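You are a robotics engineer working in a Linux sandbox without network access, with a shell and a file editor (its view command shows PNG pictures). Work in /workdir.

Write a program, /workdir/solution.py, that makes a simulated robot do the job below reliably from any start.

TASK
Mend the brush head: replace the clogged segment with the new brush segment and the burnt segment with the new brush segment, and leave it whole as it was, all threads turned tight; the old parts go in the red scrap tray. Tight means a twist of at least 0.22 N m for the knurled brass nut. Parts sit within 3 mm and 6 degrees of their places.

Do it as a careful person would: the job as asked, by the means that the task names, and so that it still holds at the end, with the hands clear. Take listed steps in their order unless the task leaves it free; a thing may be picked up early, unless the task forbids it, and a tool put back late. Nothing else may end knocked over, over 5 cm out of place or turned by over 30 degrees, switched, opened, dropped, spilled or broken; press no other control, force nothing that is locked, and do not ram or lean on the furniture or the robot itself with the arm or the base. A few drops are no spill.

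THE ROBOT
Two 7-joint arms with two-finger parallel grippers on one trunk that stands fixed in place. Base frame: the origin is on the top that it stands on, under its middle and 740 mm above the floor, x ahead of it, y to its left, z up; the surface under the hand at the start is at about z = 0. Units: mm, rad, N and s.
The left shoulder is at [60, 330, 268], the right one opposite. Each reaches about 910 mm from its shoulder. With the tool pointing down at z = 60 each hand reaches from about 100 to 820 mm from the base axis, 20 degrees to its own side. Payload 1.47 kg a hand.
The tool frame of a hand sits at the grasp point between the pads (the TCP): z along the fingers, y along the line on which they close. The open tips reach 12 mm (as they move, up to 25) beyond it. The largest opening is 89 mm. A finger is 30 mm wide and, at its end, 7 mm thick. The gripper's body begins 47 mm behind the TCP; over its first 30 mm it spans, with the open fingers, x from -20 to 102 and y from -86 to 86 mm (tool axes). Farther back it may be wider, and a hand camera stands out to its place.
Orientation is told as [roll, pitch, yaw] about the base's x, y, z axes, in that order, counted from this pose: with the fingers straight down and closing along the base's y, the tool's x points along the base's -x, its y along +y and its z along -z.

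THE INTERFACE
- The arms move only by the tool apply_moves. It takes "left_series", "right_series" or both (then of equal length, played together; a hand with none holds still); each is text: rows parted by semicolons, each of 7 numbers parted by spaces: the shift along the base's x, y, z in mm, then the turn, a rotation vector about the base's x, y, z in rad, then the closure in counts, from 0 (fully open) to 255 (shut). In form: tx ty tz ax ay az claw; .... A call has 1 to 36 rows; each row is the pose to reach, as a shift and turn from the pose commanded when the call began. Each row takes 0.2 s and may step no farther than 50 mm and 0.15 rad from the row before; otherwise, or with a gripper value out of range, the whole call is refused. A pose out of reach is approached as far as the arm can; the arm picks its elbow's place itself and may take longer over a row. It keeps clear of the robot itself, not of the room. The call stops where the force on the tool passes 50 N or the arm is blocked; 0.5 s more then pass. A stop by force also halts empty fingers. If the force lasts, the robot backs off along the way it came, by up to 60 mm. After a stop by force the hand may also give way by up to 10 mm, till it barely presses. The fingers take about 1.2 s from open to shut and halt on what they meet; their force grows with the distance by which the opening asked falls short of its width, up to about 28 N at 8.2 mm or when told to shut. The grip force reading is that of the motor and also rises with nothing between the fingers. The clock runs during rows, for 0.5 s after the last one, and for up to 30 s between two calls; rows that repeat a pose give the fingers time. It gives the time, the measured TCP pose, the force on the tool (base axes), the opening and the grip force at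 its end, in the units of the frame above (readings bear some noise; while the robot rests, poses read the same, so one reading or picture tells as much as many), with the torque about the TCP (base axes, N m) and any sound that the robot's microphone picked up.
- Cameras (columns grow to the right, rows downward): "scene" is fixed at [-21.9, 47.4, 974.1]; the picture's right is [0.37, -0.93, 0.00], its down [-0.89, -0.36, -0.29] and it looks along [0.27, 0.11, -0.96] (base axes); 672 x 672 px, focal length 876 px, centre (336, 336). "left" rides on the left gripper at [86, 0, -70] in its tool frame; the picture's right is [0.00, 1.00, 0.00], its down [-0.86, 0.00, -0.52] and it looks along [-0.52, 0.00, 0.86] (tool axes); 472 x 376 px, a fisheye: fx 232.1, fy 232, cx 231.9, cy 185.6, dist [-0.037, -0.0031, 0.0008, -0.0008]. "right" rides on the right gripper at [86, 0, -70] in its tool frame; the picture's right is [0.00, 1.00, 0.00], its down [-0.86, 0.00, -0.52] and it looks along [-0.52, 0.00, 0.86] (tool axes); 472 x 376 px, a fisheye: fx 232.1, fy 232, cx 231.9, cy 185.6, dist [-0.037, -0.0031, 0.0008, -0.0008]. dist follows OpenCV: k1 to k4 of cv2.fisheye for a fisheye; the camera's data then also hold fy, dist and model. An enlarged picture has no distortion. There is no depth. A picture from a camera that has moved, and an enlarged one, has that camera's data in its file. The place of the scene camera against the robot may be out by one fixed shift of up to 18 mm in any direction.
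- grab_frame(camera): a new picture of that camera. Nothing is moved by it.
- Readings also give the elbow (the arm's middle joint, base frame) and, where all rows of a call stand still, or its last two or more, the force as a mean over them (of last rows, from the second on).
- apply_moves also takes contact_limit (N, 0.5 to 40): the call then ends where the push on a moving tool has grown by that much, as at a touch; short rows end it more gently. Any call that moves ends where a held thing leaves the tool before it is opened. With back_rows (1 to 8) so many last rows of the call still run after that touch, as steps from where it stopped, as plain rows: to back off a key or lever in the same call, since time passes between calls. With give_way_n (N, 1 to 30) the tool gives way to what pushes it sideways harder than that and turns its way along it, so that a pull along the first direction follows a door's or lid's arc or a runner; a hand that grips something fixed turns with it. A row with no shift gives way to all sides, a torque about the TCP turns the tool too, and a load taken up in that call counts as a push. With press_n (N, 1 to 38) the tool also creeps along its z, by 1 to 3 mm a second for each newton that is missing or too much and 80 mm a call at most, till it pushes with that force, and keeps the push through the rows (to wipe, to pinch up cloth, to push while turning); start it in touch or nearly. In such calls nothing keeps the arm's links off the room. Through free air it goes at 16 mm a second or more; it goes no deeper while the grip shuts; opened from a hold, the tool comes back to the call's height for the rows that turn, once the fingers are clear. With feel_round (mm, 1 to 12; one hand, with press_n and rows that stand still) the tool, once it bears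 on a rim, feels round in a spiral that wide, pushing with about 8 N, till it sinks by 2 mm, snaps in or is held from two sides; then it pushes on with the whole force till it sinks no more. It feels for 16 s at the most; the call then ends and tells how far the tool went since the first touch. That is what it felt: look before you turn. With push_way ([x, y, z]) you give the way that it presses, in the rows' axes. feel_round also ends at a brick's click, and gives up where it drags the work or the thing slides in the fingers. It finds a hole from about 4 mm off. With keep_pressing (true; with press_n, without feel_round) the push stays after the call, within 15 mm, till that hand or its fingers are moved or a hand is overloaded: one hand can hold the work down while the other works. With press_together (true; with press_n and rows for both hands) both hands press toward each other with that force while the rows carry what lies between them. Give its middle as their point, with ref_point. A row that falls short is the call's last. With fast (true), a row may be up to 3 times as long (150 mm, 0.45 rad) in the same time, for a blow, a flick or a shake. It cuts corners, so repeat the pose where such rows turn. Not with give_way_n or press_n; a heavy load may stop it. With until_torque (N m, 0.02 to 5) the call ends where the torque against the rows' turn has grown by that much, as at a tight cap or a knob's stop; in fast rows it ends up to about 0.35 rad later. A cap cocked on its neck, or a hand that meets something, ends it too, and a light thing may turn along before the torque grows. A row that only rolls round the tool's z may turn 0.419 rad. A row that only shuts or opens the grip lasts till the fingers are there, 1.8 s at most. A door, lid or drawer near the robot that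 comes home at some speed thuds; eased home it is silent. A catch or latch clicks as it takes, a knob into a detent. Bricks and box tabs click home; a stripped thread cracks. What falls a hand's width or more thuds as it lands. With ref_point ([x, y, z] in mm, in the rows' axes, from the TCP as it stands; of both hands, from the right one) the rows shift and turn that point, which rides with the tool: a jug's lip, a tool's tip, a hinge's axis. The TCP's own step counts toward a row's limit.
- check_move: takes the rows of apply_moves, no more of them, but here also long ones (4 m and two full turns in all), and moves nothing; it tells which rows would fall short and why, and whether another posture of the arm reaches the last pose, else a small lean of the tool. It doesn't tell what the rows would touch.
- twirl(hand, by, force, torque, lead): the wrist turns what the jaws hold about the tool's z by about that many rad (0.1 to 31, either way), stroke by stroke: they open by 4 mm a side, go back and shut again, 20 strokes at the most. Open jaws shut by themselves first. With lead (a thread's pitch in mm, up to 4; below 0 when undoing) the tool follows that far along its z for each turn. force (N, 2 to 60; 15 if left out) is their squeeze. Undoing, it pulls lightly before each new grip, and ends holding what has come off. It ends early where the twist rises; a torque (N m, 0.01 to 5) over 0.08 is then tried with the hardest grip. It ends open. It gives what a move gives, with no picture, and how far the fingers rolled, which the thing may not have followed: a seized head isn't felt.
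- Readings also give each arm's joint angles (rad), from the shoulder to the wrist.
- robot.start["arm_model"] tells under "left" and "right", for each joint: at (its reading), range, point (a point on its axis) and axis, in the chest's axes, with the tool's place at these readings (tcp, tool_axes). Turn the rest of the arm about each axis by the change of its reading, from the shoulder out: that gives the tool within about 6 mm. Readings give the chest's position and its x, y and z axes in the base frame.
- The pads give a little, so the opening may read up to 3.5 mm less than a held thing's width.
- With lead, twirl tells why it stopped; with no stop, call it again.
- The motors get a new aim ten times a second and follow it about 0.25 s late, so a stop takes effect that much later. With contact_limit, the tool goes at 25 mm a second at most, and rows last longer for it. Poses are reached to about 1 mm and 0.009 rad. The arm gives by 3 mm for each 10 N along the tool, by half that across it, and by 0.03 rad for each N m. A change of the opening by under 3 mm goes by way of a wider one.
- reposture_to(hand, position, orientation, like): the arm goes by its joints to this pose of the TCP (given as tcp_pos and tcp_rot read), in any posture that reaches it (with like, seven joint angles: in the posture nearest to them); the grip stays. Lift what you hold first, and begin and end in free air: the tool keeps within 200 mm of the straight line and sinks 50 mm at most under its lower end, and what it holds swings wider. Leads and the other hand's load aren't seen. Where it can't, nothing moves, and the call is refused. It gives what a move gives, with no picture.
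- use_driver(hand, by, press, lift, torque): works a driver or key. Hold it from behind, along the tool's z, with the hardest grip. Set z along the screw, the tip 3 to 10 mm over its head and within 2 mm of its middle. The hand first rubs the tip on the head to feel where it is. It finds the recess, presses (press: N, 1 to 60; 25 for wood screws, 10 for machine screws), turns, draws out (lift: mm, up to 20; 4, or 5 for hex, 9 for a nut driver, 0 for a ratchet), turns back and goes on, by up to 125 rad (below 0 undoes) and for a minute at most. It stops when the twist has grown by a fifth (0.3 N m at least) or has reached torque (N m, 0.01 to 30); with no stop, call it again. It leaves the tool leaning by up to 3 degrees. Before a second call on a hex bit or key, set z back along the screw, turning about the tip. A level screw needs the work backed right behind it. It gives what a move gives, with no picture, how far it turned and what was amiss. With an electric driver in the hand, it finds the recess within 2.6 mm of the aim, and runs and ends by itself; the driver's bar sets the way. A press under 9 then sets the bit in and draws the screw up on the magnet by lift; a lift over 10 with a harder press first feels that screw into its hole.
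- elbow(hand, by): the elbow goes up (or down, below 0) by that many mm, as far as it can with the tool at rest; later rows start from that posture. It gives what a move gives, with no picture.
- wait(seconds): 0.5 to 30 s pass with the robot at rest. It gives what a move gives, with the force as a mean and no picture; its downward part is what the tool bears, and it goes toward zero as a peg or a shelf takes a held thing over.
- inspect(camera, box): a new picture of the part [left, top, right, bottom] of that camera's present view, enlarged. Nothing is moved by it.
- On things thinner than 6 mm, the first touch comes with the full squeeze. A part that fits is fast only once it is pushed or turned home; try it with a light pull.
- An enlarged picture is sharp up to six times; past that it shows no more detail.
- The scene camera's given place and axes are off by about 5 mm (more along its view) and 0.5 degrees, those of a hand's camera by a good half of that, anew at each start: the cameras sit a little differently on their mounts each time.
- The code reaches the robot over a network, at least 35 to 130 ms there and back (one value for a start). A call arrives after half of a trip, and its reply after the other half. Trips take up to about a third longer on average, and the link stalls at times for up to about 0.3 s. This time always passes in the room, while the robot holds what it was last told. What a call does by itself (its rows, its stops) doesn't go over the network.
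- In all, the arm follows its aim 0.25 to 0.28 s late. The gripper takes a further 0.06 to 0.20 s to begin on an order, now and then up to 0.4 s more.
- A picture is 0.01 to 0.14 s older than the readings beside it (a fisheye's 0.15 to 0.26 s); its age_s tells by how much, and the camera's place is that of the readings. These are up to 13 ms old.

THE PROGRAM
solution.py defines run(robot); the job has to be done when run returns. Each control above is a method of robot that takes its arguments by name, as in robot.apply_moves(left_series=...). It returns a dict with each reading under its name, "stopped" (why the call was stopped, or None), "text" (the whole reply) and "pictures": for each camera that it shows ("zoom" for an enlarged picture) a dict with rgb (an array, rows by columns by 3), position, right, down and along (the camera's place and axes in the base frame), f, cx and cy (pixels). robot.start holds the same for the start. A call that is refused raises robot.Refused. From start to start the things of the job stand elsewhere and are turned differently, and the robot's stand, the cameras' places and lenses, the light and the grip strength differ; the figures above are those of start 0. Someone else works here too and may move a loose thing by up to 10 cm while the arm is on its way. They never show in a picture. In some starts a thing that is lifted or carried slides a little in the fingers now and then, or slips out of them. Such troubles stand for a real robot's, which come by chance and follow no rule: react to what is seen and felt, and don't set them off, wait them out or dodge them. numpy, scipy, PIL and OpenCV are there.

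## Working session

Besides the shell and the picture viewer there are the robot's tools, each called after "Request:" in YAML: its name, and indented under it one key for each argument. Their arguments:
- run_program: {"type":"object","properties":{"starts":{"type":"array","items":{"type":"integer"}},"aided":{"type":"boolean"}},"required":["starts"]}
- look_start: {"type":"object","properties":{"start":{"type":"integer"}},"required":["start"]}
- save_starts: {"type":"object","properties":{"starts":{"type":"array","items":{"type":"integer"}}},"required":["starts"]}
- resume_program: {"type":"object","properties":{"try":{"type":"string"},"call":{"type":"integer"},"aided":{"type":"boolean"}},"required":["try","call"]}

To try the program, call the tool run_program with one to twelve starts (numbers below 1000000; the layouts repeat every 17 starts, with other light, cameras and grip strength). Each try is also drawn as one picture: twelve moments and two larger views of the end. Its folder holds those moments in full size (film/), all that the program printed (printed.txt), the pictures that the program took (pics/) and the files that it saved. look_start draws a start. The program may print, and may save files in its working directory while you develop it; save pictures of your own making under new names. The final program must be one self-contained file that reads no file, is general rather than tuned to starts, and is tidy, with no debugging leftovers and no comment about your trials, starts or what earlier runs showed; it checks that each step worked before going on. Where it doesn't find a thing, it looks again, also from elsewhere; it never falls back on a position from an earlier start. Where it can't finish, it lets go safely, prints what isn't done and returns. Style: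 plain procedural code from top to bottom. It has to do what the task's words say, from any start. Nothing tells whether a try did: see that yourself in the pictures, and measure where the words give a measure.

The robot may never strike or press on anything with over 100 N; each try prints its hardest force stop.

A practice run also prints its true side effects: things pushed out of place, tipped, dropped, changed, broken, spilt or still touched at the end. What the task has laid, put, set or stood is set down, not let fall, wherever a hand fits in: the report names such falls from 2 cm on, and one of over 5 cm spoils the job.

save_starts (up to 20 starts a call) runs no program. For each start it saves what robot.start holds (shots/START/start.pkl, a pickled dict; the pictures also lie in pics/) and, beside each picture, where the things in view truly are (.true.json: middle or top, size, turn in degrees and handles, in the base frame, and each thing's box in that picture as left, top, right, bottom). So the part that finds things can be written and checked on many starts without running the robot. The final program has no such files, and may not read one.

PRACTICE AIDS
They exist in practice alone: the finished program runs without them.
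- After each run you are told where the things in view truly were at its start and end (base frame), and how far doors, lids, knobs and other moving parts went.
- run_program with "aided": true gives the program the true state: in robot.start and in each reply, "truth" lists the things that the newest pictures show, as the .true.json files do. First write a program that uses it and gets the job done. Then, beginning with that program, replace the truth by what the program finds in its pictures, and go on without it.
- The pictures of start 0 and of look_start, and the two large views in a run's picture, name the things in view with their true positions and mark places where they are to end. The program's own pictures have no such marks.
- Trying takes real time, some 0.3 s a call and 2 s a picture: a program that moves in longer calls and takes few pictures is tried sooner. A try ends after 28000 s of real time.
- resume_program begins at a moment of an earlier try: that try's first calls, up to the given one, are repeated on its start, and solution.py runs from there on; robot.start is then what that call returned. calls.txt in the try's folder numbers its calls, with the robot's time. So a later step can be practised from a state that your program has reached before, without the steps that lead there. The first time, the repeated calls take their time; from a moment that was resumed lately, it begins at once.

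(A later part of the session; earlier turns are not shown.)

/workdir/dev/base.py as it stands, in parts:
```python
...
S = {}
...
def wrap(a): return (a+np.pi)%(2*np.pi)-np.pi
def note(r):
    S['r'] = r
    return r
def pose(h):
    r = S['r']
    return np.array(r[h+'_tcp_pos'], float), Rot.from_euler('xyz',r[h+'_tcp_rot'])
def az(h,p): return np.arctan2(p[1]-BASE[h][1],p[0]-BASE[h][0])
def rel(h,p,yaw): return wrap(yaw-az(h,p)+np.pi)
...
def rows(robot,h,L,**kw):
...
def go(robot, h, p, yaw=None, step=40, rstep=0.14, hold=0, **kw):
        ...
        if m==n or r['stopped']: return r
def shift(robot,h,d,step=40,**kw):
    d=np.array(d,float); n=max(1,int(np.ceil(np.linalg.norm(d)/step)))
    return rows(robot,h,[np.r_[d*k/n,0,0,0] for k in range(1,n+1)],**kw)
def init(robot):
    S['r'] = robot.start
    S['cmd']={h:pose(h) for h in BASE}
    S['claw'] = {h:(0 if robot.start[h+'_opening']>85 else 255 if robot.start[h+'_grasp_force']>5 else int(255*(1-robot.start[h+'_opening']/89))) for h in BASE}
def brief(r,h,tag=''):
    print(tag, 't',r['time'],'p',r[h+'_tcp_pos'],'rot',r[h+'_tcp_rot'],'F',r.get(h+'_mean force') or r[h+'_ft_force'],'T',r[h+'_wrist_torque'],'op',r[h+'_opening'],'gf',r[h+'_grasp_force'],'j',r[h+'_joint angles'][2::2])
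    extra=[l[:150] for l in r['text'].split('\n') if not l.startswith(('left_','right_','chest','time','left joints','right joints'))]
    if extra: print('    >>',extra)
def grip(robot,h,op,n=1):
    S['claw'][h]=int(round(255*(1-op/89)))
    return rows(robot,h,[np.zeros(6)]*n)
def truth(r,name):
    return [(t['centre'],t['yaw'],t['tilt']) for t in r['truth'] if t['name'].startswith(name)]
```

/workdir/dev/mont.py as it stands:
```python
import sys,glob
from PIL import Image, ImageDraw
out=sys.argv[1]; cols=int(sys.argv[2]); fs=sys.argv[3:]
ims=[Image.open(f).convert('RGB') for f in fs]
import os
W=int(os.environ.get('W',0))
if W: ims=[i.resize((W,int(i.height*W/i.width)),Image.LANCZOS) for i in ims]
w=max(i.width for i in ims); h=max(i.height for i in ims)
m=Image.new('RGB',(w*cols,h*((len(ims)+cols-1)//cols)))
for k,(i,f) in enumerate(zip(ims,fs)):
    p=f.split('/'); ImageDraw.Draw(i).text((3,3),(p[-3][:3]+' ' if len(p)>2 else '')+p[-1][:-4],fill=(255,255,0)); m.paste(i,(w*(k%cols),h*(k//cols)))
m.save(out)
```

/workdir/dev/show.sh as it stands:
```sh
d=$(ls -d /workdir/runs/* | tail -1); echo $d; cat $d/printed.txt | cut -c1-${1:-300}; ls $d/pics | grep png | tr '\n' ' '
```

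Request:
resume_program:
  try: "004_start6"
  call: 16
  aided: true

```text
start 6: the program ran to its end; ended at 275 s after 40 calls; force stops 0; side effects: none; picture: runs/005_start6/film.png
truly, at the start (base frame, mm): brush segment middle [274.0, -38.0, 26.0], turned -159.0 degrees; brush segment middle [380.0, 2.0, 72.0], turned -75.0 degrees; brush segment middle [422.0, 45.0, 72.0], turned -15.0 degrees; brush segment middle [406.0, 103.0, 72.0], turned 45.0 degrees; brush segment middle [216.0, -95.0, 26.0], turned 103.0 degrees; brush segment middle [306.0, 76.0, 72.0], turned 165.0 degrees; clamp disc middle [364.0, 60.0, 63.0], turned -135.0 degrees; steel washer middle [364.0, 60.0, 76.0], turned -135.0 degrees; knurled brass nut middle [364.0, 60.0, 88.0], turned -135.0 degrees; clogged segment middle [322.0, 18.0, 72.0], turned -135.0 degrees; burnt segment middle [349.0, 118.0, 72.0], turned 105.0 degrees; red scrap tray top [534.0, 202.0, 4.0], turned -135.0 degrees; leaflet middle [534.0, -127.0, 133.0], turned -135.0 degrees; scrap tray middle [534.0, 202.0, 18.0], turned -135.0 degrees
truly, at the end (base frame, mm): brush segment middle [274.0, -38.0, 26.0], turned -159.0 degrees; brush segment middle [380.0, 2.0, 72.0], turned -75.0 degrees; brush segment middle [422.0, 45.0, 72.0], turned -15.0 degrees; brush segment middle [406.0, 103.0, 72.0], turned 45.0 degrees; brush segment middle [216.0, -95.0, 26.0], turned 103.0 degrees; brush segment middle [306.0, 75.0, 72.0], turned 165.0 degrees; clamp disc middle [350.0, 230.0, 9.0], turned -134.0 degrees; steel washer middle [349.0, 230.0, 22.0], turned -134.0 degrees; knurled brass nut middle [199.0, 112.0, 8.0], turned -102.0 degrees; clogged segment middle [322.0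, 17.0, 72.0], turned -135.0 degrees; burnt segment middle [349.0, 118.0, 72.0], turned 105.0 degrees; red scrap tray top [534.0, 202.0, 4.0], turned -135.0 degrees; leaflet middle [534.0, -127.0, 133.0], turned -135.0 degrees; scrap tray middle [534.0, 202.0, 18.0], turned -135.0 degrees; thread paste tin middle [223.0, -463.0, 35.0], turned -140.0 degrees
0] op 33.4 gf 28.4 j [0.15, -0.009, -0.81]
 t 245.6 p [364.8, 60.6, 149.3] rot [0.0, -0.003, 1.594] F [-0.2, 0.1, -2.3] T [-0.02, 0.04, 0.05] op 33.4 gf 28.1 j [0.148, 0.016, -0.836]
[([364.0, 60.0, 76.0], -134.0, 0)]
 t 247.7 p [200.8, 108.9, 169.5] rot [0.0, -0.005, 1.594] F [-0.23, 0.2, -0.78] T [0.01, 0.04, 0.02] op 33.4 gf 27.8 j [0.25, 0.185, -0.703]
 t 249.4 p [199.4, 111.7, 44.4] rot [0.0, -0.005, 1.592] F [0.28, -0.24, -1.43] T [0.02, -0.02, 0.02] op 32.6 gf 28.2 j [0.326, 0.216, -0.691]
 t 251.8 p [198.7, 110.6, 24.9] rot [0.0, -0.005, 1.592] F [-1.2, 1.3, 0.8] T [-0.02, 0.01, -0.01] op 32.6 gf 28.1 j [0.346, 0.195, -0.672]
    >> ["stopped in row 9 (left hand): the force on the tool changed by as much as was asked; the commanded pose now lies on the row's line, as far along as th"]
 t 254.4 p [199.2, 109.6, 170.0] rot [-0.002, -0.001, 1.592] F [0.2, -0.1, -0.7] T [0.02, -0.02, 0.0] op 56.0 gf 0.1 j [0.248, 0.185, -0.702]
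[([364.0, 60.0, 76.0], -134.0, 0)]
 t 256.7 p [362.6, 59.6, 150.3] rot [0.0, -0.005, 1.592] F [0.69, -0.42, 0.13] T [0.01, 0.03, 0.0] op 56.0 gf 0.0 j [0.157, 0.017, -0.833]
 t 259.4 p [364.6, 60.0, 86.1] rot [0.0, -0.005, 1.592] F [-0.24, -0.04, -0.22] T [0.01, 0.0, -0.01] op 56.0 gf 0.0 j [0.161, -0.016, -0.812]
 t 261.1 p [364.5, 59.9, 86.2] rot [0.002, -0.005, 1.592] F [-0.31, -0.18, 0.32] T [-0.02, 0.05, -0.01] op 38.9 gf 27.7 j [0.161, -0.014, -0.813]
 t 263.3 p [362.4, 60.8, 155.2] rot [0.0, -0.005, 1.592] F [0.0, 0.3, -1.8] T [-0.02, 0.01, 0.02] op 38.9 gf 27.6 j [0.162, 0.021, -0.838]
[([362.0, 61.0, 132.0], -134.0, 0)]
 t 265.3 p [350.3, 230.3, 159.8] rot [0.0, -0.005, 1.592] F [-0.34, 0.63, -1.55] T [-0.01, -0.01, -0.01] op 38.9 gf 28.0 j [-0.068, -0.045, -1.182]
 t 266.9 p [350.9, 230.3, 49.8] rot [0.0, -0.005, 1.592] F [0.29, -0.36, -1.96] T [0.02, -0.03, -0.01] op 38.9 gf 27.9 j [-0.082, -0.038, -1.19]
 t 269.1 p [349.9, 229.4, 33.4] rot [0.0, -0.002, 1.59] F [-0.4, 0.1, -0.8] T [-0.11, -0.02, -0.06] op 38.9 gf 28.0 j [-0.082, -0.026, -1.197]
    >> ["stopped in row 8 (left hand): the force on the tool changed by as much as was asked; the commanded pose now lies on the row's line, as far along as th"]
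 t 272.2 p [349.7, 229.0, 169.7] rot [-0.002, -0.002, 1.597] F [-0.1, -0.3, -0.1] T [0.0, 0.02, 0.01] op 88.7 gf 0.0 j [-0.063, -0.04, -1.175]
[([350.0, 230.0, 9.0], -134.0, 0)]
 t 274.4 p [363.9, 59.2, 170.2] rot [0.0, -0.002, 1.597] F [0.05, -0.76, -0.22] T [-0.01, 0.03, 0.02] op 88.7 gf 0.1 j [0.175, 0.028, -0.84]
```

```bash
cd /workdir; bash dev/show.sh 200 | head -32; ls runs/005_start6/pics/*.png
```

```text
/workdir/runs/005_start6
 t 170.3 p [364.0, 60.0, 112.9] rot [0.016, -0.004, -1.534] F [0.08, 0.0, -0.04] T [-0.02, 0.01, 0.03] op 49.2 gf 0.1 j [0.339, 0.009, 2.332]
    >> ['fingers rolled: -12.566', 'strokes: 5']
[([364.0, 60.0, 95.0], -134.0, 0)]
 t 226.7 p [364.4, 59.9, 114.7] rot [-0.007, 0.021, 2.627] F [0.2, -0.2, -0.02] T [-0.01, 0.03, 0.03] op 49.7 gf 0.1 j [0.328, 0.005, 0.211]
    >> ['fingers rolled: -7.645', 'strokes: 5', 'stopped: it turns too hard, or the strokes slip, at about 0.55 N m']
[([364.0, 60.0, 97.0], -112.0, 0)]
 t 228.2 p [364.2, 59.6, 154.8] rot [-0.007, 0.021, 2.62] F [-0.6, 0.1, 1.1] T [0.01, 0.0, 0.02] op 0.0 gf 23.4 j [0.321, 0.04, 0.176]
[([364.0, 60.0, 97.0], -112.0, 0)]
 t 230.1 p [251.2, 170.3, 169.9] rot [0.002, -0.002, 2.62] F [-0.34, 0.25, 0.24] T [0.03, -0.04, -0.01] op 0.0 gf 22.3 j [0.216, 0.175, 0.023]
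 t 231.8 p [246.5, 171.8, 43.3] rot [0.002, -0.002, 2.62] F [0.59, -0.37, -0.66] T [-0.03, 0.0, -0.04] op 0.0 gf 22.8 j [0.291, 0.234, 0.026]
 t 233.7 p [250.0, 170.8, 32.7] rot [0.002, 0.004, 2.62] F [-0.3, 0.8, 1.1] T [-0.03, -0.18, -0.01] op 0.0 gf 22.9 j [0.298, 0.223, 0.028]
    >> ["stopped in row 6 (left hand): the force on the tool changed by as much as was asked; the commanded pose now lies on the row's line, as far along as th"]
 t 236.7 p [247.2, 171.1, 168.7] rot [0.002, 0.004, 2.62] F [0.5, 1.0, -0.2] T [-0.02, 0.05, 0.01] op 49.9 gf 0.1 j [0.22, 0.18, 0.026]
[([364.0, 60.0, 97.0], -112.0, 0)]
 t 239.5 p [365.0, 58.7, 150.2] rot [0.0, -0.005, 1.592] F [0.03, -0.29, -0.24] T [-0.02, -0.04, -0.02] op 49.9 gf 0.1 j [0.143, 0.014, -0.833]
 t 242.2 p [363.5, 57.4, 97.1] rot [0.0, -0.005, 1.592] F [0.02, -0.22, -0.4] T [0.03, -0.02, 0.0] op 44.0 gf 0.1 j [0.152, -0.009, -0.81]
 t 244.0 p [364.2, 57.0, 97.4] rot [-0.002, -0.003, 1.594] F [1.93, 0.0, -0.21] T [-0.03, -0.01, 0.0] op 33.4 gf 28.4 j [0.15, -0.009, -0.81]
 t 245.6 p [364.8, 60.6, 149.3] rot [0.0, -0.003, 1.594] F [-0.2, 0.1, -2.3] T [-0.02, 0.04, 0.05] op 33.4 gf 28.1 j [0.148, 0.016, -0.836]
[([364.0, 60.0, 76.0], -134.0, 0)]
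 t 247.7 p [200.8, 108.9, 169.5] rot [0.0, -0.005, 1.594] F [-0.23, 0.2, -0.78] T [0.01, 0.04, 0.02] op 33.4 gf 27.8 j [0.25, 0.185, -0.703]
 t 249.4 p [199.4, 111.7, 44.4] rot [0.0, -0.005, 1.592] F [0.28, -0.24, -1.43] T [0.02, -0.02, 0.02] op 32.6 gf 28.2 j [0.326, 0.216, -0.691]
 t 251.8 p [198.7, 110.6, 24.9] rot [0.0, -0.005, 1.592] F [-1.2, 1.3, 0.8] T [-0.02, 0.01, -0.01] op 32.6 gf 28.1 j [0.346, 0.195, -0.672]
    >> ["stopped in row 9 (left hand): the force on the tool changed by as much as was asked; the commanded pose now lies on the row's line, as far along as th"]
 t 254.4 p [199.2, 109.6, 170.0] rot [-0.002, -0.001, 1.592] F [0.2, -0.1, -0.7] T [0.02, -0.02, 0.0] op 56.0 gf 0.1 j [0.248, 0.185, -0.702]
[([364.0, 60.0, 76.0], -134.0, 0)]
 t 256.7 p [362.6, 59.6, 150.3] rot [0.0, -0.005, 1.592] F [0.69, -0.42, 0.13] T [0.01, 0.03, 0.0] op 56.0 gf 0.0 j [0.157, 0.017, -0.833]
 t 259.4 p [364.6, 60.0, 86.1] rot [0.0, -0.005, 1.592] F [-0.24, -0.04, -0.22] T [0.01, 0.0, -0.01] op 56.0 gf 0.0 j [0.161, -0.016, -0.812]
 t 261.1 p [364.5, 59.9, 86.2] rot [0.002, -0.005, 1.592] F [-0.31, -0.18, 0.32] T [-0.02, 0.05, -0.01] op 38.9 gf 27.7 j [0.161, -0.014, -0.813]
 t 263.3 p [362.4, 60.8, 155.2] rot [0.0, -0.005, 1.592] F [0.0, 0.3, -1.8] T [-0.02, 0.01, 0.02] op 38.9 gf 27.6 j [0.162, 0.021, -0.838]
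[([362.0, 61.0, 132.0], -134.0, 0)]
 t 265.3 p [350.3, 230.3, 159.8] rot [0.0, -0.005, 1.592] F [-0.34, 0.63, -1.55] T [-0.01, -0.01, -0.01] op 38.9 gf 28.0 j [-0.068, -0.045, -1.182]
runs/005_start6/pics/025_left.png
runs/005_start6/pics/028_left.png
runs/005_start6/pics/030_left.png
runs/005_start6/pics/036_left.png
runs/005_start6/pics/039_zoom.png
runs/005_start6/pics/044_left.png
runs/005_start6/pics/051_left.png
runs/005_start6/pics/053_zoom.png
runs/005_start6/pics/057_left.png
runs/005_start6/pics/064_left.png
runs/005_start6/pics/066_zoom.png
runs/005_start6/pics/067_zoom.png
```

```bash
cd /workdir; P=runs/005_start6/pics; python3 dev/mont.py pics/a.png 3 $P/028_left.png $P/039_zoom.png $P/044_left.png $P/053_zoom.png $P/066_zoom.png $P/067_zoom.png
```

```text
(no output)
```

View /workdir/pics/a.png

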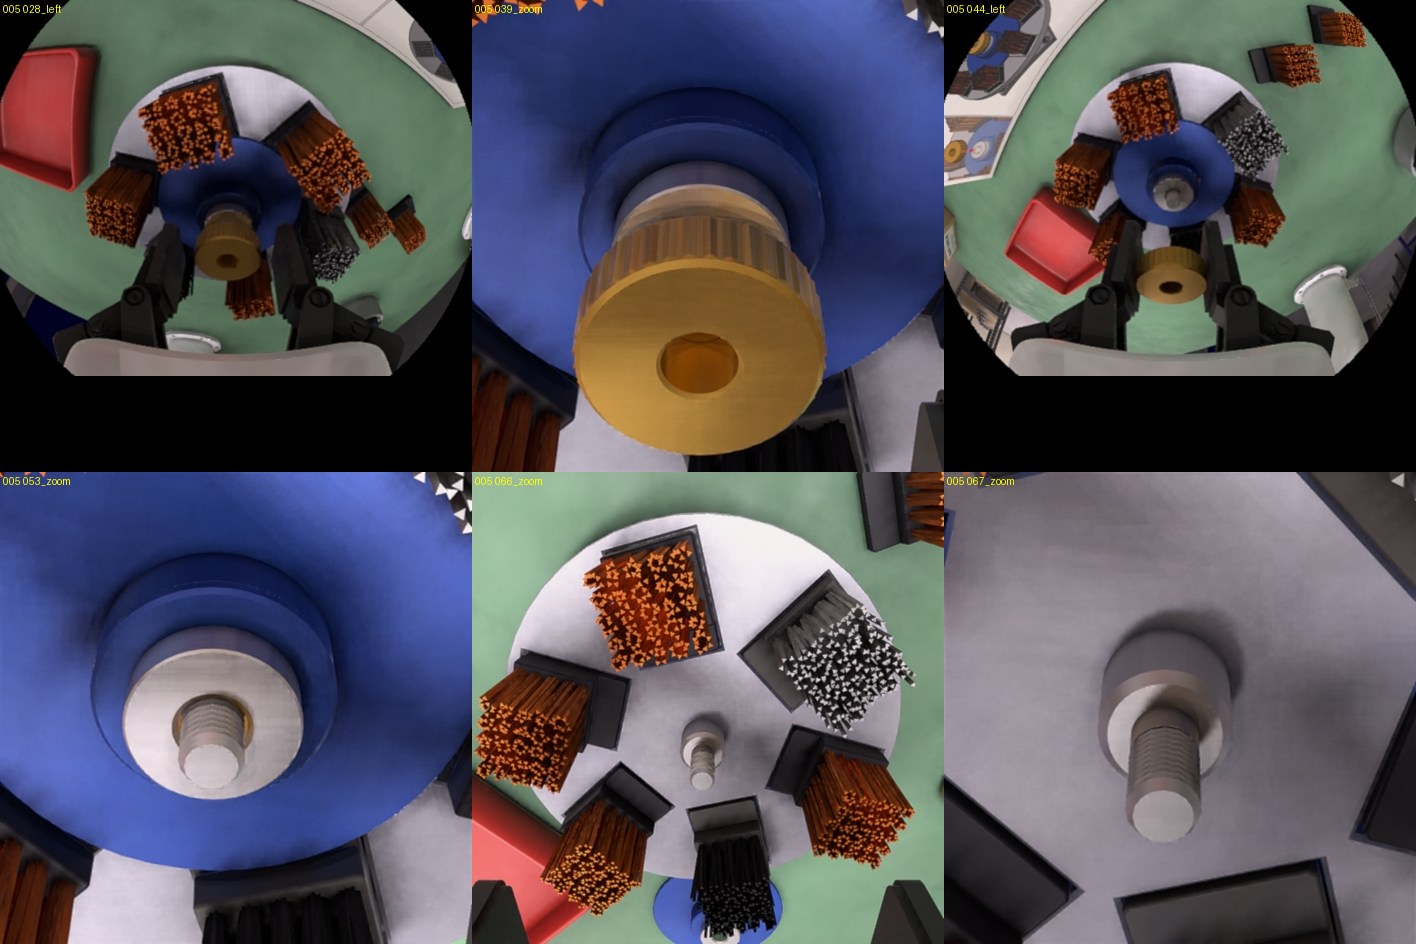

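```bash
cd /workdir; cat dev/base.py > solution.py; cat >> solution.py <<'E'
def err(h): 
    p,q=pose(h); pc,qc=S['cmd'][h]
    return np.round(p-pc,1).tolist(), np.round((q*qc.inv()).as_rotvec()*1000).astype(int).tolist()
def run(robot):
    init(robot)
    h='left'
    go(robot,'right',[300,-350,330],-1)
    r=go(robot,h,[300,150,200],1.6)
    for tgt,st in (([250,170,60],40),([250,170,170],40),([364,60,200],40),([364,60,140],40),([364,60,200],10),([364,60,140],5)):
        r=go(robot,h,tgt,1.6,step=st); o=[err(h)[0]]
        for i in range(4):
            note(robot.wait(seconds=0.5)); o.append(err(h)[0])
        print('wait',tgt,st,o,err(h)[1])
    for tgt,st in (([250,170,170],40),([250,170,60],40),([250,170,170],40),([364,60,200],40),([364,60,140],40)):
        r=go(robot,h,tgt,1.6,step=st); o=[err(h)[0]]
        for i in range(4):
            shift(robot,h,[0,0,0]); o.append(err(h)[0])
        print('hold',tgt,st,o,err(h)[1])
    for d in ([.3,0,0],[.3,0,0],[.3,0,0],[-.3,0,0],[-.3,0,0],[-1,0,0],[0,.5,0],[0,.5,0],[0,-.5,0],[0,-.5,0],[0,0,-1],[0,0,-3],[0,0,-10],[0,0,10]):
        shift(robot,h,d); print(d,S['r'][h+'_tcp_pos'],err(h))
E
```

```text
(no output)
```

Request:
run_program:
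  starts: [6]

```text
start 6: the program ran to its end; ended at 75 s after 71 calls; force stops 0; side effects: none; picture: runs/006_start6/film.png
truly, at the start (base frame, mm): brush segment middle [274.0, -38.0, 26.0], turned -159.0 degrees; brush segment middle [380.0, 2.0, 72.0], turned -75.0 degrees; brush segment middle [422.0, 45.0, 72.0], turned -15.0 degrees; brush segment middle [406.0, 103.0, 72.0], turned 45.0 degrees; brush segment middle [216.0, -95.0, 26.0], turned 103.0 degrees; brush segment middle [306.0, 76.0, 72.0], turned 165.0 degrees; clamp disc middle [364.0, 60.0, 63.0], turned -135.0 degrees; steel washer middle [364.0, 60.0, 76.0], turned -135.0 degrees; knurled brass nut middle [364.0, 60.0, 88.0], turned -135.0 degrees; clogged segment middle [322.0, 18.0, 72.0], turned -135.0 degrees; burnt segment middle [349.0, 118.0, 72.0], turned 105.0 degrees; red scrap tray top [534.0, 202.0, 4.0], turned -135.0 degrees; leaflet middle [534.0, -127.0, 133.0], turned -135.0 degrees; scrap tray middle [534.0, 202.0, 18.0], turned -135.0 degrees
truly, at the end (base frame, mm): brush segment middle [274.0, -38.0, 26.0], turned -159.0 degrees; brush segment middle [380.0, 2.0, 72.0], turned -75.0 degrees; brush segment middle [422.0, 45.0, 72.0], turned -15.0 degrees; brush segment middle [406.0, 103.0, 72.0], turned 45.0 degrees; brush segment middle [216.0, -95.0, 26.0], turned 103.0 degrees; brush segment middle [306.0, 76.0, 72.0], turned 165.0 degrees; clamp disc middle [364.0, 60.0, 63.0], turned -135.0 degrees; steel washer middle [364.0, 60.0, 76.0], turned -135.0 degrees; knurled brass nut middle [364.0, 60.0, 88.0], turned -135.0 degrees; clogged segment middle [322.0, 18.0, 72.0], turned -135.0 degrees; burnt segment middle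 [349.0, 118.0, 72.0], turned 105.0 degrees; red scrap tray top [534.0, 202.0, 4.0], turned -135.0 degrees; leaflet middle [534.0, -127.0, 133.0], turned -135.0 degrees; scrap tray middle [534.0, 202.0, 18.0], turned -135.0 degrees; thread paste tin middle [223.0, -463.0, 35.0], turned -140.0 degrees
wait [250, 170, 60] 40 [[-2.3, -0.3, -0.2], [-2.6, -0.2, -0.5], [-2.5, -0.2, -0.5], [-2.5, -0.2, -0.5], [-2.5, -0.2, -0.5]] [-2, -3, 2]
wait [250, 170, 170] 40 [[-1.9, -0.3, 2.0], [-1.6, -0.1, 1.7], [-1.6, -0.1, 1.7], [-1.6, -0.1, 1.7], [-1.6, -0.1, 1.7]] [0, 0, 2]
wait [364, 60, 200] 40 [[0.6, -0.1, 0.4], [0.3, 0.2, 0.5], [0.3, 0.2, 0.5], [0.4, 0.2, 0.5], [0.3, 0.2, 0.5]] [0, 0, 2]
wait [364, 60, 140] 40 [[0.2, -0.1, 1.9], [-0.1, -0.1, 1.7], [-0.1, -0.1, 1.7], [-0.1, -0.1, 1.7], [-0.1, -0.1, 1.7]] [0, 0, 2]
wait [364, 60, 200] 10 [[-0.1, -0.4, -0.8], [-0.1, -0.4, -1.1], [-0.1, -0.4, -1.0], [-0.1, -0.4, -1.1], [-0.1, -0.4, -1.1]] [0, 0, 2]
wait [364, 60, 140] 5 [[0.6, 0.2, -0.4], [0.6, 0.1, -0.1], [0.6, 0.1, -0.2], [0.6, 0.1, -0.2], [0.6, 0.1, -0.2]] [0, -2, 2]
hold [250, 170, 170] 40 [[-1.5, 4.5, -0.1], [-1.2, 4.2, 0.1], [-1.2, 4.3, 0.1], [-1.3, 4.2, 0.1], [-1.2, 4.3, 0.1]] [0, -2, 2]
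hold [250, 170, 60] 40 [[-1.9, 3.3, -0.5], [-1.8, 3.2, -0.3], [-1.7, 3.1, -0.2], [-1.8, 3.1, -0.3], [-1.7, 3.1, -0.3]] [0, 0, 2]
hold [250, 170, 170] 40 [[-0.7, 1.1, 0.5], [-0.6, 1.1, 0.4], [-0.7, 1.2, 0.3], [-0.7, 1.2, 0.3], [-0.7, 1.2, 0.3]] [0, -2, 2]
hold [364, 60, 200] 40 [[0.4, 1.2, -0.4], [0.4, 1.3, -0.4], [0.4, 1.3, -0.4], [0.4, 1.3, -0.4], [0.4, 1.3, -0.4]] [0, 0, 2]
hold [364, 60, 140] 40 [[0.4, 1.8, -0.1], [0.4, 1.7, -0.1], [0.5, 1.6, 0.0], [0.5, 1.6, 0.0], [0.5, 1.6, 0.0]] [0, 0, 2]
[0.3, 0, 0] [364.5, 61.6, 140.0] ([0.2, 1.6, 0.0], [0, 0, 2])
[0.3, 0, 0] [365.4, 61.1, 139.9] ([0.8, 1.1, -0.1], [0, 0, 2])
[0.3, 0, 0] [365.8, 59.7, 139.9] ([0.9, -0.3, -0.1], [0, 0, 2])
[-0.3, 0, 0] [364.8, 59.9, 139.8] ([0.2, -0.1, -0.2], [0, -2, 2])
[-0.3, 0, 0] [364.9, 59.9, 139.8] ([0.6, -0.1, -0.2], [0, -2, 2])
[-1, 0, 0] [363.9, 60.5, 139.8] ([0.6, 0.5, -0.2], [0, 0, 2])
[0, 0.5, 0] [364.0, 60.5, 139.8] ([0.7, 0.0, -0.2], [0, 0, 2])
[0, 0.5, 0] [364.0, 60.5, 139.8] ([0.7, -0.5, -0.2], [0, 0, 2])
[0, -0.5, 0] [364.0, 60.5, 139.8] ([0.7, 0.0, -0.2], [0, 0, 2])
[0, -0.5, 0] [363.6, 59.8, 140.8] ([0.3, -0.2, 0.8], [0, -2, 2])
[0, 0, -1] [363.3, 59.6, 139.7] ([0.0, -0.4, 0.7], [0, 0, 2])
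[0, 0, -3] [362.9, 59.0, 136.0] ([-0.4, -1.0, 0.0], [2, 0, 0])
[0, 0, -10] [363.8, 58.3, 126.3] ([0.5, -1.7, 0.3], [0, 0, 2])
[0, 0, 10] [363.3, 59.1, 135.4] ([0.0, -0.9, -0.6], [0, -2, 2])
```

```bash
cd /workdir; cat dev/base.py > solution.py; cat >> solution.py <<'E'
def err(h): 
    p,q=pose(h); pc,qc=S['cmd'][h]
    return np.round(p-pc,1).tolist(), np.round((q*qc.inv()).as_rotvec()*1000).astype(int).tolist()
def run(robot):
    init(robot)
    h='left'
    go(robot,'right',[300,-350,330],-1)
    r=go(robot,h,[300,150,200],1.6)
    T=[[250,170,170],[250,170,60],[250,170,170],[364,60,200],[364,60,140]]
    print('A tiny rows after')
    for tgt in T:
        r=go(robot,h,tgt,1.6); o=[err(h)[0]]
        for i in range(3):
            shift(robot,h,[0,0,-0.5],step=0.1); o.append(err(h)[0])
        print(tgt,o)
    print('B eased')
    for tgt in T*2:
        d=np.array(tgt)-S['cmd'][h][0]; n=int(np.linalg.norm(d)/20)+4
        s=np.arange(1,n+1)/n; s=s*s*s*(10-15*s+6*s*s)
        rows(robot,h,[np.r_[d*k,0,0,0] for k in s]); print(tgt,n,err(h))
    print('C loop')
    for tgt in T:
        r=go(robot,h,tgt,1.6); o=[err(h)[0]]
        for i in range(5):
            shift(robot,h,np.array(tgt)-pose(h)[0]); o.append(np.round(pose(h)[0]-tgt,1).tolist())
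        print(tgt,o,err(h)[0])
    print('D slow descent')
    for k in range(2):
        r=go(robot,h,[250,170,170],1.6)
        r=go(robot,h,[364,60,170],1.6); o=[err(h)[0]]
        for i in range(8):
            shift(robot,h,[0,0,-4],step=1+k); o.append(err(h)[0])
        print(o)
E
```

```text
(no output)
```

Request:
run_program:
  starts: [6]
  aided: true

```text
start 6: the program ran to its end; ended at 112 s after 82 calls; force stops 0; side effects: none; picture: runs/007_start6/film.png
truly, at the start (base frame, mm): brush segment middle [274.0, -38.0, 26.0], turned -159.0 degrees; brush segment middle [380.0, 2.0, 72.0], turned -75.0 degrees; brush segment middle [422.0, 45.0, 72.0], turned -15.0 degrees; brush segment middle [406.0, 103.0, 72.0], turned 45.0 degrees; brush segment middle [216.0, -95.0, 26.0], turned 103.0 degrees; brush segment middle [306.0, 76.0, 72.0], turned 165.0 degrees; clamp disc middle [364.0, 60.0, 63.0], turned -135.0 degrees; steel washer middle [364.0, 60.0, 76.0], turned -135.0 degrees; knurled brass nut middle [364.0, 60.0, 88.0], turned -135.0 degrees; clogged segment middle [322.0, 18.0, 72.0], turned -135.0 degrees; burnt segment middle [349.0, 118.0, 72.0], turned 105.0 degrees; red scrap tray top [534.0, 202.0, 4.0], turned -135.0 degrees; leaflet middle [534.0, -127.0, 133.0], turned -135.0 degrees; scrap tray middle [534.0, 202.0, 18.0], turned -135.0 degrees
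truly, at the end (base frame, mm): brush segment middle [274.0, -38.0, 26.0], turned -159.0 degrees; brush segment middle [380.0, 2.0, 72.0], turned -75.0 degrees; brush segment middle [422.0, 45.0, 72.0], turned -15.0 degrees; brush segment middle [406.0, 103.0, 72.0], turned 45.0 degrees; brush segment middle [216.0, -95.0, 26.0], turned 103.0 degrees; brush segment middle [306.0, 76.0, 72.0], turned 165.0 degrees; clamp disc middle [364.0, 60.0, 63.0], turned -135.0 degrees; steel washer middle [364.0, 60.0, 76.0], turned -135.0 degrees; knurled brass nut middle [364.0, 60.0, 88.0], turned -135.0 degrees; clogged segment middle [322.0, 18.0, 72.0], turned -135.0 degrees; burnt segment middle [349.0, 118.0, 72.0], turned 105.0 degrees; red scrap tray top [534.0, 202.0, 4.0], turned -135.0 degrees; leaflet middle [534.0, -127.0, 133.0], turned -135.0 degrees; scrap tray middle [534.0, 202.0, 18.0], turned -135.0 degrees; thread paste tin middle [223.0, -463.0, 35.0], turned -140.0 degrees
A tiny rows after
[250, 170, 170] [[0.4, -0.8, -2.4], [-0.3, -0.2, 0.3], [-0.1, -0.2, -0.5], [1.1, -0.5, 0.2]]
[250, 170, 60] [[-0.8, 0.5, -0.9], [0.7, -0.5, -0.3], [0.0, 0.9, 0.0], [0.1, 0.9, 0.5]]
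[250, 170, 170] [[-0.2, -0.6, -0.4], [-0.2, -0.6, 0.2], [0.2, 0.1, 0.5], [0.1, 0.1, -0.1]]
[364, 60, 200] [[-0.7, 0.0, 1.4], [-0.2, -0.1, -0.5], [-0.2, -0.1, -0.1], [0.2, 0.7, -0.4]]
[364, 60, 140] [[2.2, -1.3, 0.6], [0.5, 1.2, -0.7], [0.3, -0.2, 0.4], [-0.4, -1.2, 0.7]]
B eased
[250, 170, 170] 12 ([0.4, -0.9, -0.5], [2, 0, 1])
[250, 170, 60] 9 ([0.8, -0.7, 0.2], [2, 0, 1])
[250, 170, 170] 9 ([0.3, 0.4, -0.6], [0, 0, 1])
[364, 60, 200] 12 ([0.4, -0.2, -0.6], [2, 0, 2])
[364, 60, 140] 7 ([1.3, -0.5, 0.5], [2, 0, 1])
[250, 170, 170] 12 ([-0.4, -0.9, -1.1], [2, 0, 1])
[250, 170, 60] 9 ([0.7, 0.5, -0.8], [2, 0, 1])
[250, 170, 170] 9 ([-0.3, 0.8, 0.5], [0, 0, 1])
[364, 60, 200] 12 ([0.3, 1.1, -0.5], [2, 0, 1])
[364, 60, 140] 7 ([1.8, 0.3, -1.4], [2, 0, 1])
C loop
[250, 170, 170] [[0.9, 0.3, 1.9], [-0.4, 0.7, -0.3], [0.0, -0.7, -1.1], [-0.1, -0.8, -0.2], [0.0, 0.8, 0.1], [-0.1, 0.8, 0.1]] [0.3, 1.1, 0.5]
[250, 170, 60] [[-0.5, 2.1, -3.3], [1.0, -0.7, 0.6], [-0.5, -0.8, 0.4], [0.0, -0.1, 1.5], [0.1, 0.0, 0.4], [-0.6, -1.0, 0.4]] [-0.5, -0.5, -0.0]
[250, 170, 170] [[-2.6, 0.2, -1.3], [1.2, -1.0, -0.4], [0.6, 0.5, -0.1], [0.2, -0.3, 1.0], [-0.5, 0.2, 1.1], [0.1, 1.4, -0.3]] [-1.0, 1.0, -0.0]
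[364, 60, 200] [[0.7, -1.5, 0.0], [0.1, 0.3, -0.5], [0.0, 0.3, 0.9], [0.0, 0.2, -0.4], [0.0, 0.2, -0.3], [0.0, 0.2, -0.3]] [0.8, -0.3, -0.6]
[364, 60, 140] [[0.0, 0.6, 1.9], [0.5, -1.1, -0.6], [-0.2, 0.4, 0.1], [-0.1, 0.3, 0.0], [-0.2, 0.3, 0.0], [0.9, 0.0, -1.1]] [0.9, 0.5, 0.3]
D slow descent
[[1.3, -1.9, -1.6], [0.4, -1.3, 0.4], [0.0, -0.9, -0.4], [-0.2, -0.5, -0.1], [-0.3, -0.9, 0.5], [0.4, 0.5, 0.4], [0.8, 0.0, -0.3], [1.0, 0.8, 0.3], [0.3, -0.1, -0.4]]
[[-2.4, 0.9, 1.5], [-0.4, 1.0, -0.3], [-0.5, 0.4, -0.8], [0.6, -0.5, 0.0], [0.1, -0.2, 0.0], [0.2, 0.0, -0.7], [-0.6, 0.0, -0.5], [-0.5, 0.1, 0.0], [-0.4, 0.7, -1.3]]
```

```bash
cd /workdir; tail -3 runs/005_start6/calls.txt; python3 - <<'E'
s=open('dev/base.py').read()
a=s.index('def go('); b=s.index('def shift(')
s=s[:a]+'''def go(robot, h, p, yaw=None, step=25, rstep=0.075, hold=0, **kw):
    p=np.array(p,float)
    p0, q0 = S['cmd'][h]
    y0=q0.as_euler('xyz')[2]
    if yaw is None: yaw=y0
    j7=S['r'][h+'_joint angles'][6]*(1 if h=='left' else -1)
    r0=j7+wrap(rel(h,p0,y0)-j7)
    dy=rel(h,p,yaw)-r0+wrap(az(h,p)-az(h,p0))
    d=p-p0
    n = int(np.ceil(max(np.linalg.norm(d)/step, abs(dy)/rstep)))+(0 if kw else 3)
    s=np.arange(1,n+1)/n
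    if not kw: s=s*s*s*(10-15*s+6*s*s)
    s=np.r_[s,[1]*hold]
    while len(s):
        m=min(len(s),20 if abs(dy)>2.5 else 36)
        pc,qc=S['cmd'][h]
        r=rows(robot,h,[np.r_[p0+d*k-pc,(Rot.from_euler('z',y0+dy*k)*qc.inv()).as_rotvec()] for k in s[:m]],**kw)
        s=s[m:]
        if r['stopped']: break
    return r
def fine(robot,h,p,tol=0.4):
    for i in range(8):
        e=np.array(p)-pose(h)[0]
        if np.hypot(*e[:2])<tol: break
        shift(robot,h,[e[0]*.6,e[1]*.6,0])
    return S['r']
'''+s[b:]
open('dev/base.py','w').write(s)
E
cat dev/base.py > solution.py; cat >> solution.py <<'E'
def run(robot):
    init(robot)
    h='left'
    C=np.array([364.3,60.2]); 
    def at(a,r,z): return np.r_[C+r*np.array([np.cos(a),np.sin(a)]),z]
    a=np.radians(105)
    r=grip(robot,h,50)
    r=go(robot,h,at(a,66,140),a); brief(r,h)
    robot.inspect(camera='left',box=[152,120,312,280])
    r=go(robot,h,at(a,66,88),a,step=10); brief(r,h)
    robot.grab_frame(camera='left')
    r=grip(robot,h,0,3); brief(r,h)
    r=go(robot,h,at(a,66,160),a,step=10); brief(r,h)
    print(truth(robot.inspect(camera='left',box=[132,140,332,340]),'burnt'))
    r=go(robot,h,[534,230,160],1.0); brief(r,h)
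    r=go(robot,h,[534,230,60],1.0); brief(r,h)
    r=go(robot,h,[534,230,30],1.0,contact_limit=3,step=3); brief(r,h)
    r=grip(robot,h,50)
    r=go(robot,h,[534,230,160],1.0); brief(r,h)
    print(truth(robot.grab_frame(camera='left'),'burnt'))
    r=go(robot,h,at(a,20,130),a); brief(r,h)
    robot.inspect(camera='left',box=[172,70,292,190])
    r=go(robot,h,at(a,60,130),a+1.57); brief(r,h)
    robot.inspect(camera='left',box=[172,120,292,240])
    # spare
    C2=np.array([274,-38.]); b=np.radians(-159)
    P=np.r_[C2+6*np.array([np.cos(b),np.sin(b)]),0]
    r=go(robot,h,P+[0,0,150],b); brief(r,h)
    r=go(robot,h,P+[0,0,100],b); brief(r,h)
    robot.inspect(camera='left',box=[182,130,282,230])
    r=go(robot,h,P+[0,0,100],b-1.57); brief(r,h)
    robot.inspect(camera='left',box=[182,130,282,230])
    r=go(robot,h,P+[0,0,100],b-3.14); brief(r,h)
    robot.inspect(camera='left',box=[182,130,282,230])
    r=go(robot,h,P+[0,0,100],b); brief(r,h)
    r=go(robot,h,P+[0,0,42],b,step=10); r=fine(robot,h,P+[0,0,42]); brief(r,h)
    r=grip(robot,h,0,3); brief(r,h)
    r=go(robot,h,P+[0,0,160],b); brief(r,h)
    r=go(robot,h,at(a,66,160),a); brief(r,h)
    print(truth(robot.inspect(camera='left',box=[132,140,332,340]),'brush'))
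    r=go(robot,h,at(a,66,96),a); r=fine(robot,h,at(a,66,96)); brief(r,h)
    r=go(robot,h,at(a,66,80),a,contact_limit=4,step=1.5); brief(r,h)
    print(truth(robot.inspect(camera='left',box=[132,140,332,340]),'brush'))
E
```

```text
54 274.4 s apply_moves
55 274.5 s inspect
56 274.6 s inspect
```

Request:
resume_program:
  try: "005_start6"
  call: 54
  aided: true

```text
start 6: the program ran to its end; ended at 351 s after 40 calls; force stops 0; side effects: br segment0 is still touched; picture: runs/008_start6/film.png
truly, at the start (base frame, mm): brush segment middle [274.0, -38.0, 26.0], turned -159.0 degrees; brush segment middle [380.0, 2.0, 72.0], turned -75.0 degrees; brush segment middle [422.0, 45.0, 72.0], turned -15.0 degrees; brush segment middle [406.0, 103.0, 72.0], turned 45.0 degrees; brush segment middle [216.0, -95.0, 26.0], turned 103.0 degrees; brush segment middle [306.0, 76.0, 72.0], turned 165.0 degrees; clamp disc middle [364.0, 60.0, 63.0], turned -135.0 degrees; steel washer middle [364.0, 60.0, 76.0], turned -135.0 degrees; knurled brass nut middle [364.0, 60.0, 88.0], turned -135.0 degrees; clogged segment middle [322.0, 18.0, 72.0], turned -135.0 degrees; burnt segment middle [349.0, 118.0, 72.0], turned 105.0 degrees; red scrap tray top [534.0, 202.0, 4.0], turned -135.0 degrees; leaflet middle [534.0, -127.0, 133.0], turned -135.0 degrees; scrap tray middle [534.0, 202.0, 18.0], turned -135.0 degrees
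truly, at the end (base frame, mm): brush segment middle [349.0, 119.0, 72.0], turned 105.0 degrees; brush segment middle [380.0, 2.0, 72.0], turned -75.0 degrees; brush segment middle [422.0, 45.0, 72.0], turned -15.0 degrees; brush segment middle [406.0, 103.0, 72.0], turned 45.0 degrees; brush segment middle [216.0, -95.0, 26.0], turned 103.0 degrees; brush segment middle [306.0, 75.0, 72.0], turned 165.0 degrees; clamp disc middle [351.0, 230.0, 9.0], turned -134.0 degrees; steel washer middle [350.0, 230.0, 22.0], turned -134.0 degrees; knurled brass nut middle [191.0, 112.0, 8.0], turned -102.0 degrees; clogged segment middle [322.0, 17.0, 72.0], turned -135.0 degrees; burnt segment middle [529.0, 224.0, 30.0], turned 57.0 degrees; red scrap tray top [534.0, 202.0, 4.0], turned -135.0 degrees; scrap tray middle [534.0, 202.0, 18.0], turned -135.0 degrees; leaflet middle [534.0, -127.0, 133.0], turned -135.0 degrees; thread paste tin middle [223.0, -463.0, 35.0], turned -140.0 degrees
F [-0.2, 0.5, -0.1] T [0.02, 0.01, -0.01] op 49.9 gf 0.1 j [-0.096, 0.009, -1.939]
[([529.0, 224.0, 30.0], 57.0, 0)]
 t 299.7 p [358.2, 81.3, 128.5] rot [-0.004, -0.004, 1.829] F [-0.6, -0.6, 0.8] T [-0.02, -0.01, 0.01] op 49.9 gf 0.0 j [0.173, 0.023, -0.632]
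 t 305.2 p [348.2, 119.1, 128.2] rot [0.0, 0.0, -2.885] F [1.1, -0.7, -0.3] T [0.03, 0.0, 0.02] op 49.9 gf 0.1 j [0.278, 0.091, 0.819]
 t 308.1 p [267.4, -39.0, 148.4] rot [-0.004, -0.004, -2.784] F [0.2, 0.3, -0.3] T [-0.01, 0.04, 0.01] op 49.9 gf 0.1 j [0.555, 0.04, 1.384]
 t 309.6 p [268.5, -38.6, 96.6] rot [-0.004, -0.004, -2.775] F [-0.1, 0.1, 0.5] T [0.03, 0.01, 0.0] op 49.9 gf 0.1 j [0.553, -0.052, 1.459]
 t 315.1 p [268.4, -39.2, 99.1] rot [-0.005, -0.003, 1.941] F [-0.3, -0.2, 0.4] T [-0.03, 0.0, -0.01] op 49.9 gf 0.1 j [0.62, -0.068, -0.093]
 t 320.6 p [267.4, -38.6, 98.9] rot [-0.002, -0.002, 0.363] F [-0.1, 0.4, 0.3] T [-0.02, 0.03, 0.0] op 49.9 gf 0.1 j [0.688, -0.068, -1.669]
 t 331.5 p [267.7, -38.3, 98.9] rot [0.0, -0.005, -2.78] F [-0.1, 0.2, -0.5] T [0.02, -0.01, 0.03] op 49.9 gf 0.2 j [0.538, -0.038, 1.445]
 t 335.5 p [268.6, -39.9, 40.9] rot [0.0, -0.005, -2.78] F [0.1, -0.5, -0.7] T [0.0, 0.01, -0.01] op 49.9 gf 0.1 j [0.489, -0.199, 1.562]
 t 337.7 p [268.6, -40.1, 42.0] rot [0.002, -0.003, -2.78] F [-0.34, 0.12, 1.59] T [0.01, -0.05, 0.01] op 31.9 gf 28.0 j [0.489, -0.199, 1.564]
 t 339.9 p [268.4, -37.4, 159.8] rot [0.0, -0.005, -2.78] F [-0.4, -1.0, -0.4] T [-0.04, -0.01, 0.01] op 31.9 gf 28.0 j [0.534, 0.059, 1.37]
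 t 345.7 p [345.7, 124.0, 159.2] rot [0.0, -0.002, 1.831] F [0.0, -0.1, -0.5] T [0.0, 0.01, -0.02] op 31.9 gf 27.5 j [0.099, 0.037, -0.716]
[([347.0, 119.0, 143.0], 105.0, 0), ([380.0, 2.0, 72.0], -75.0, 0), ([422.0, 45.0, 72.0], -15.0, 0), ([406.0, 103.0, 72.0], 45.0, 0), ([216.0, -95.0, 26.0], 103.0, 0), ([306.0, 75.0, 72.0], 165.0, 0)]
 t 349.1 p [347.5, 123.7, 94.9] rot [0.0, -0.002, 1.831] F [0.1, 0.4, -1.1] T [-0.01, 0.0, 0.01] op 31.9 gf 27.8 j [0.11, 0.024, -0.705]
 t 351.2 p [347.6, 123.9, 88.0] rot [0.0, 0.002, 1.833] F [-0.6, -0.9, 0.2] T [-0.03, 0.02, 0.06] op 31.9 gf 27.7 j [0.108, 0.028, -0.709]
    >> ["stopped in row 7 (left hand): the force on the tool changed by as much as was asked; the commanded pose now lies on the row's line, as far along as th"]
[([349.0, 119.0, 72.0], 105.0, 0), ([380.0, 2.0, 72.0], -75.0, 0), ([422.0, 45.0, 72.0], -15.0, 0), ([406.0, 103.0, 72.0], 45.0, 0), ([216.0, -95.0, 26.0], 103.0, 0), ([306.0, 75.0, 72.0], 165.0, 0)]
```

```bash
cd /workdir; bash dev/show.sh 200 | head -9; P=runs/008_start6/pics; python3 dev/mont.py pics/a.png 4 $(ls $P/*_zoom.png | head -8)
```

```text
/workdir/runs/008_start6
 t 277.9 p [347.3, 124.9, 137.8] rot [0.0, -0.003, 1.827] F [0.0, 0.1, -0.4] T [0.0, 0.01, 0.03] op 50.2 gf 0.1 j [0.131, 0.044, -0.726]
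 t 280.4 p [347.2, 126.6, 86.9] rot [0.0, -0.005, 1.827] F [-0.6, 0.3, -0.4] T [0.01, -0.02, 0.02] op 50.2 gf 0.0 j [0.138, 0.028, -0.717]
 t 282.3 p [346.8, 126.3, 88.1] rot [0.0, -0.003, 1.827] F [-1.07, 0.25, 2.36] T [-0.04, 0.05, 0.0] op 32.2 gf 28.0 j [0.138, 0.03, -0.717]
 t 285.1 p [347.4, 125.4, 160.0] rot [0.0, -0.003, 1.827] F [0.3, -0.7, -0.9] T [0.0, 0.01, -0.02] op 32.2 gf 28.2 j [0.129, 0.045, -0.733]
[([350.0, 117.0, 144.0], 105.0, 0)]
 t 288.8 p [533.3, 230.5, 157.6] rot [-0.002, -0.007, 1.002] F [0.8, -0.1, -0.4] T [-0.04, 0.0, 0.04] op 32.2 gf 27.6 j [-0.124, 0.012, -1.941]
 t 290.8 p [533.2, 230.6, 58.8] rot [-0.002, -0.007, 1.002] F [-0.7, -0.1, -1.0] T [-0.02, 0.0, 0.03] op 32.2 gf 28.0 j [-0.103, 0.042, -1.962]
 t 292.6 p [534.1, 231.2, 46.3] rot [-0.002, -0.005, 1.002] F [-0.1, -0.6, 1.2] T [0.0, 0.06, 0.01] op 32.2 gf 28.1 j [-0.098, 0.047, -1.967]
```

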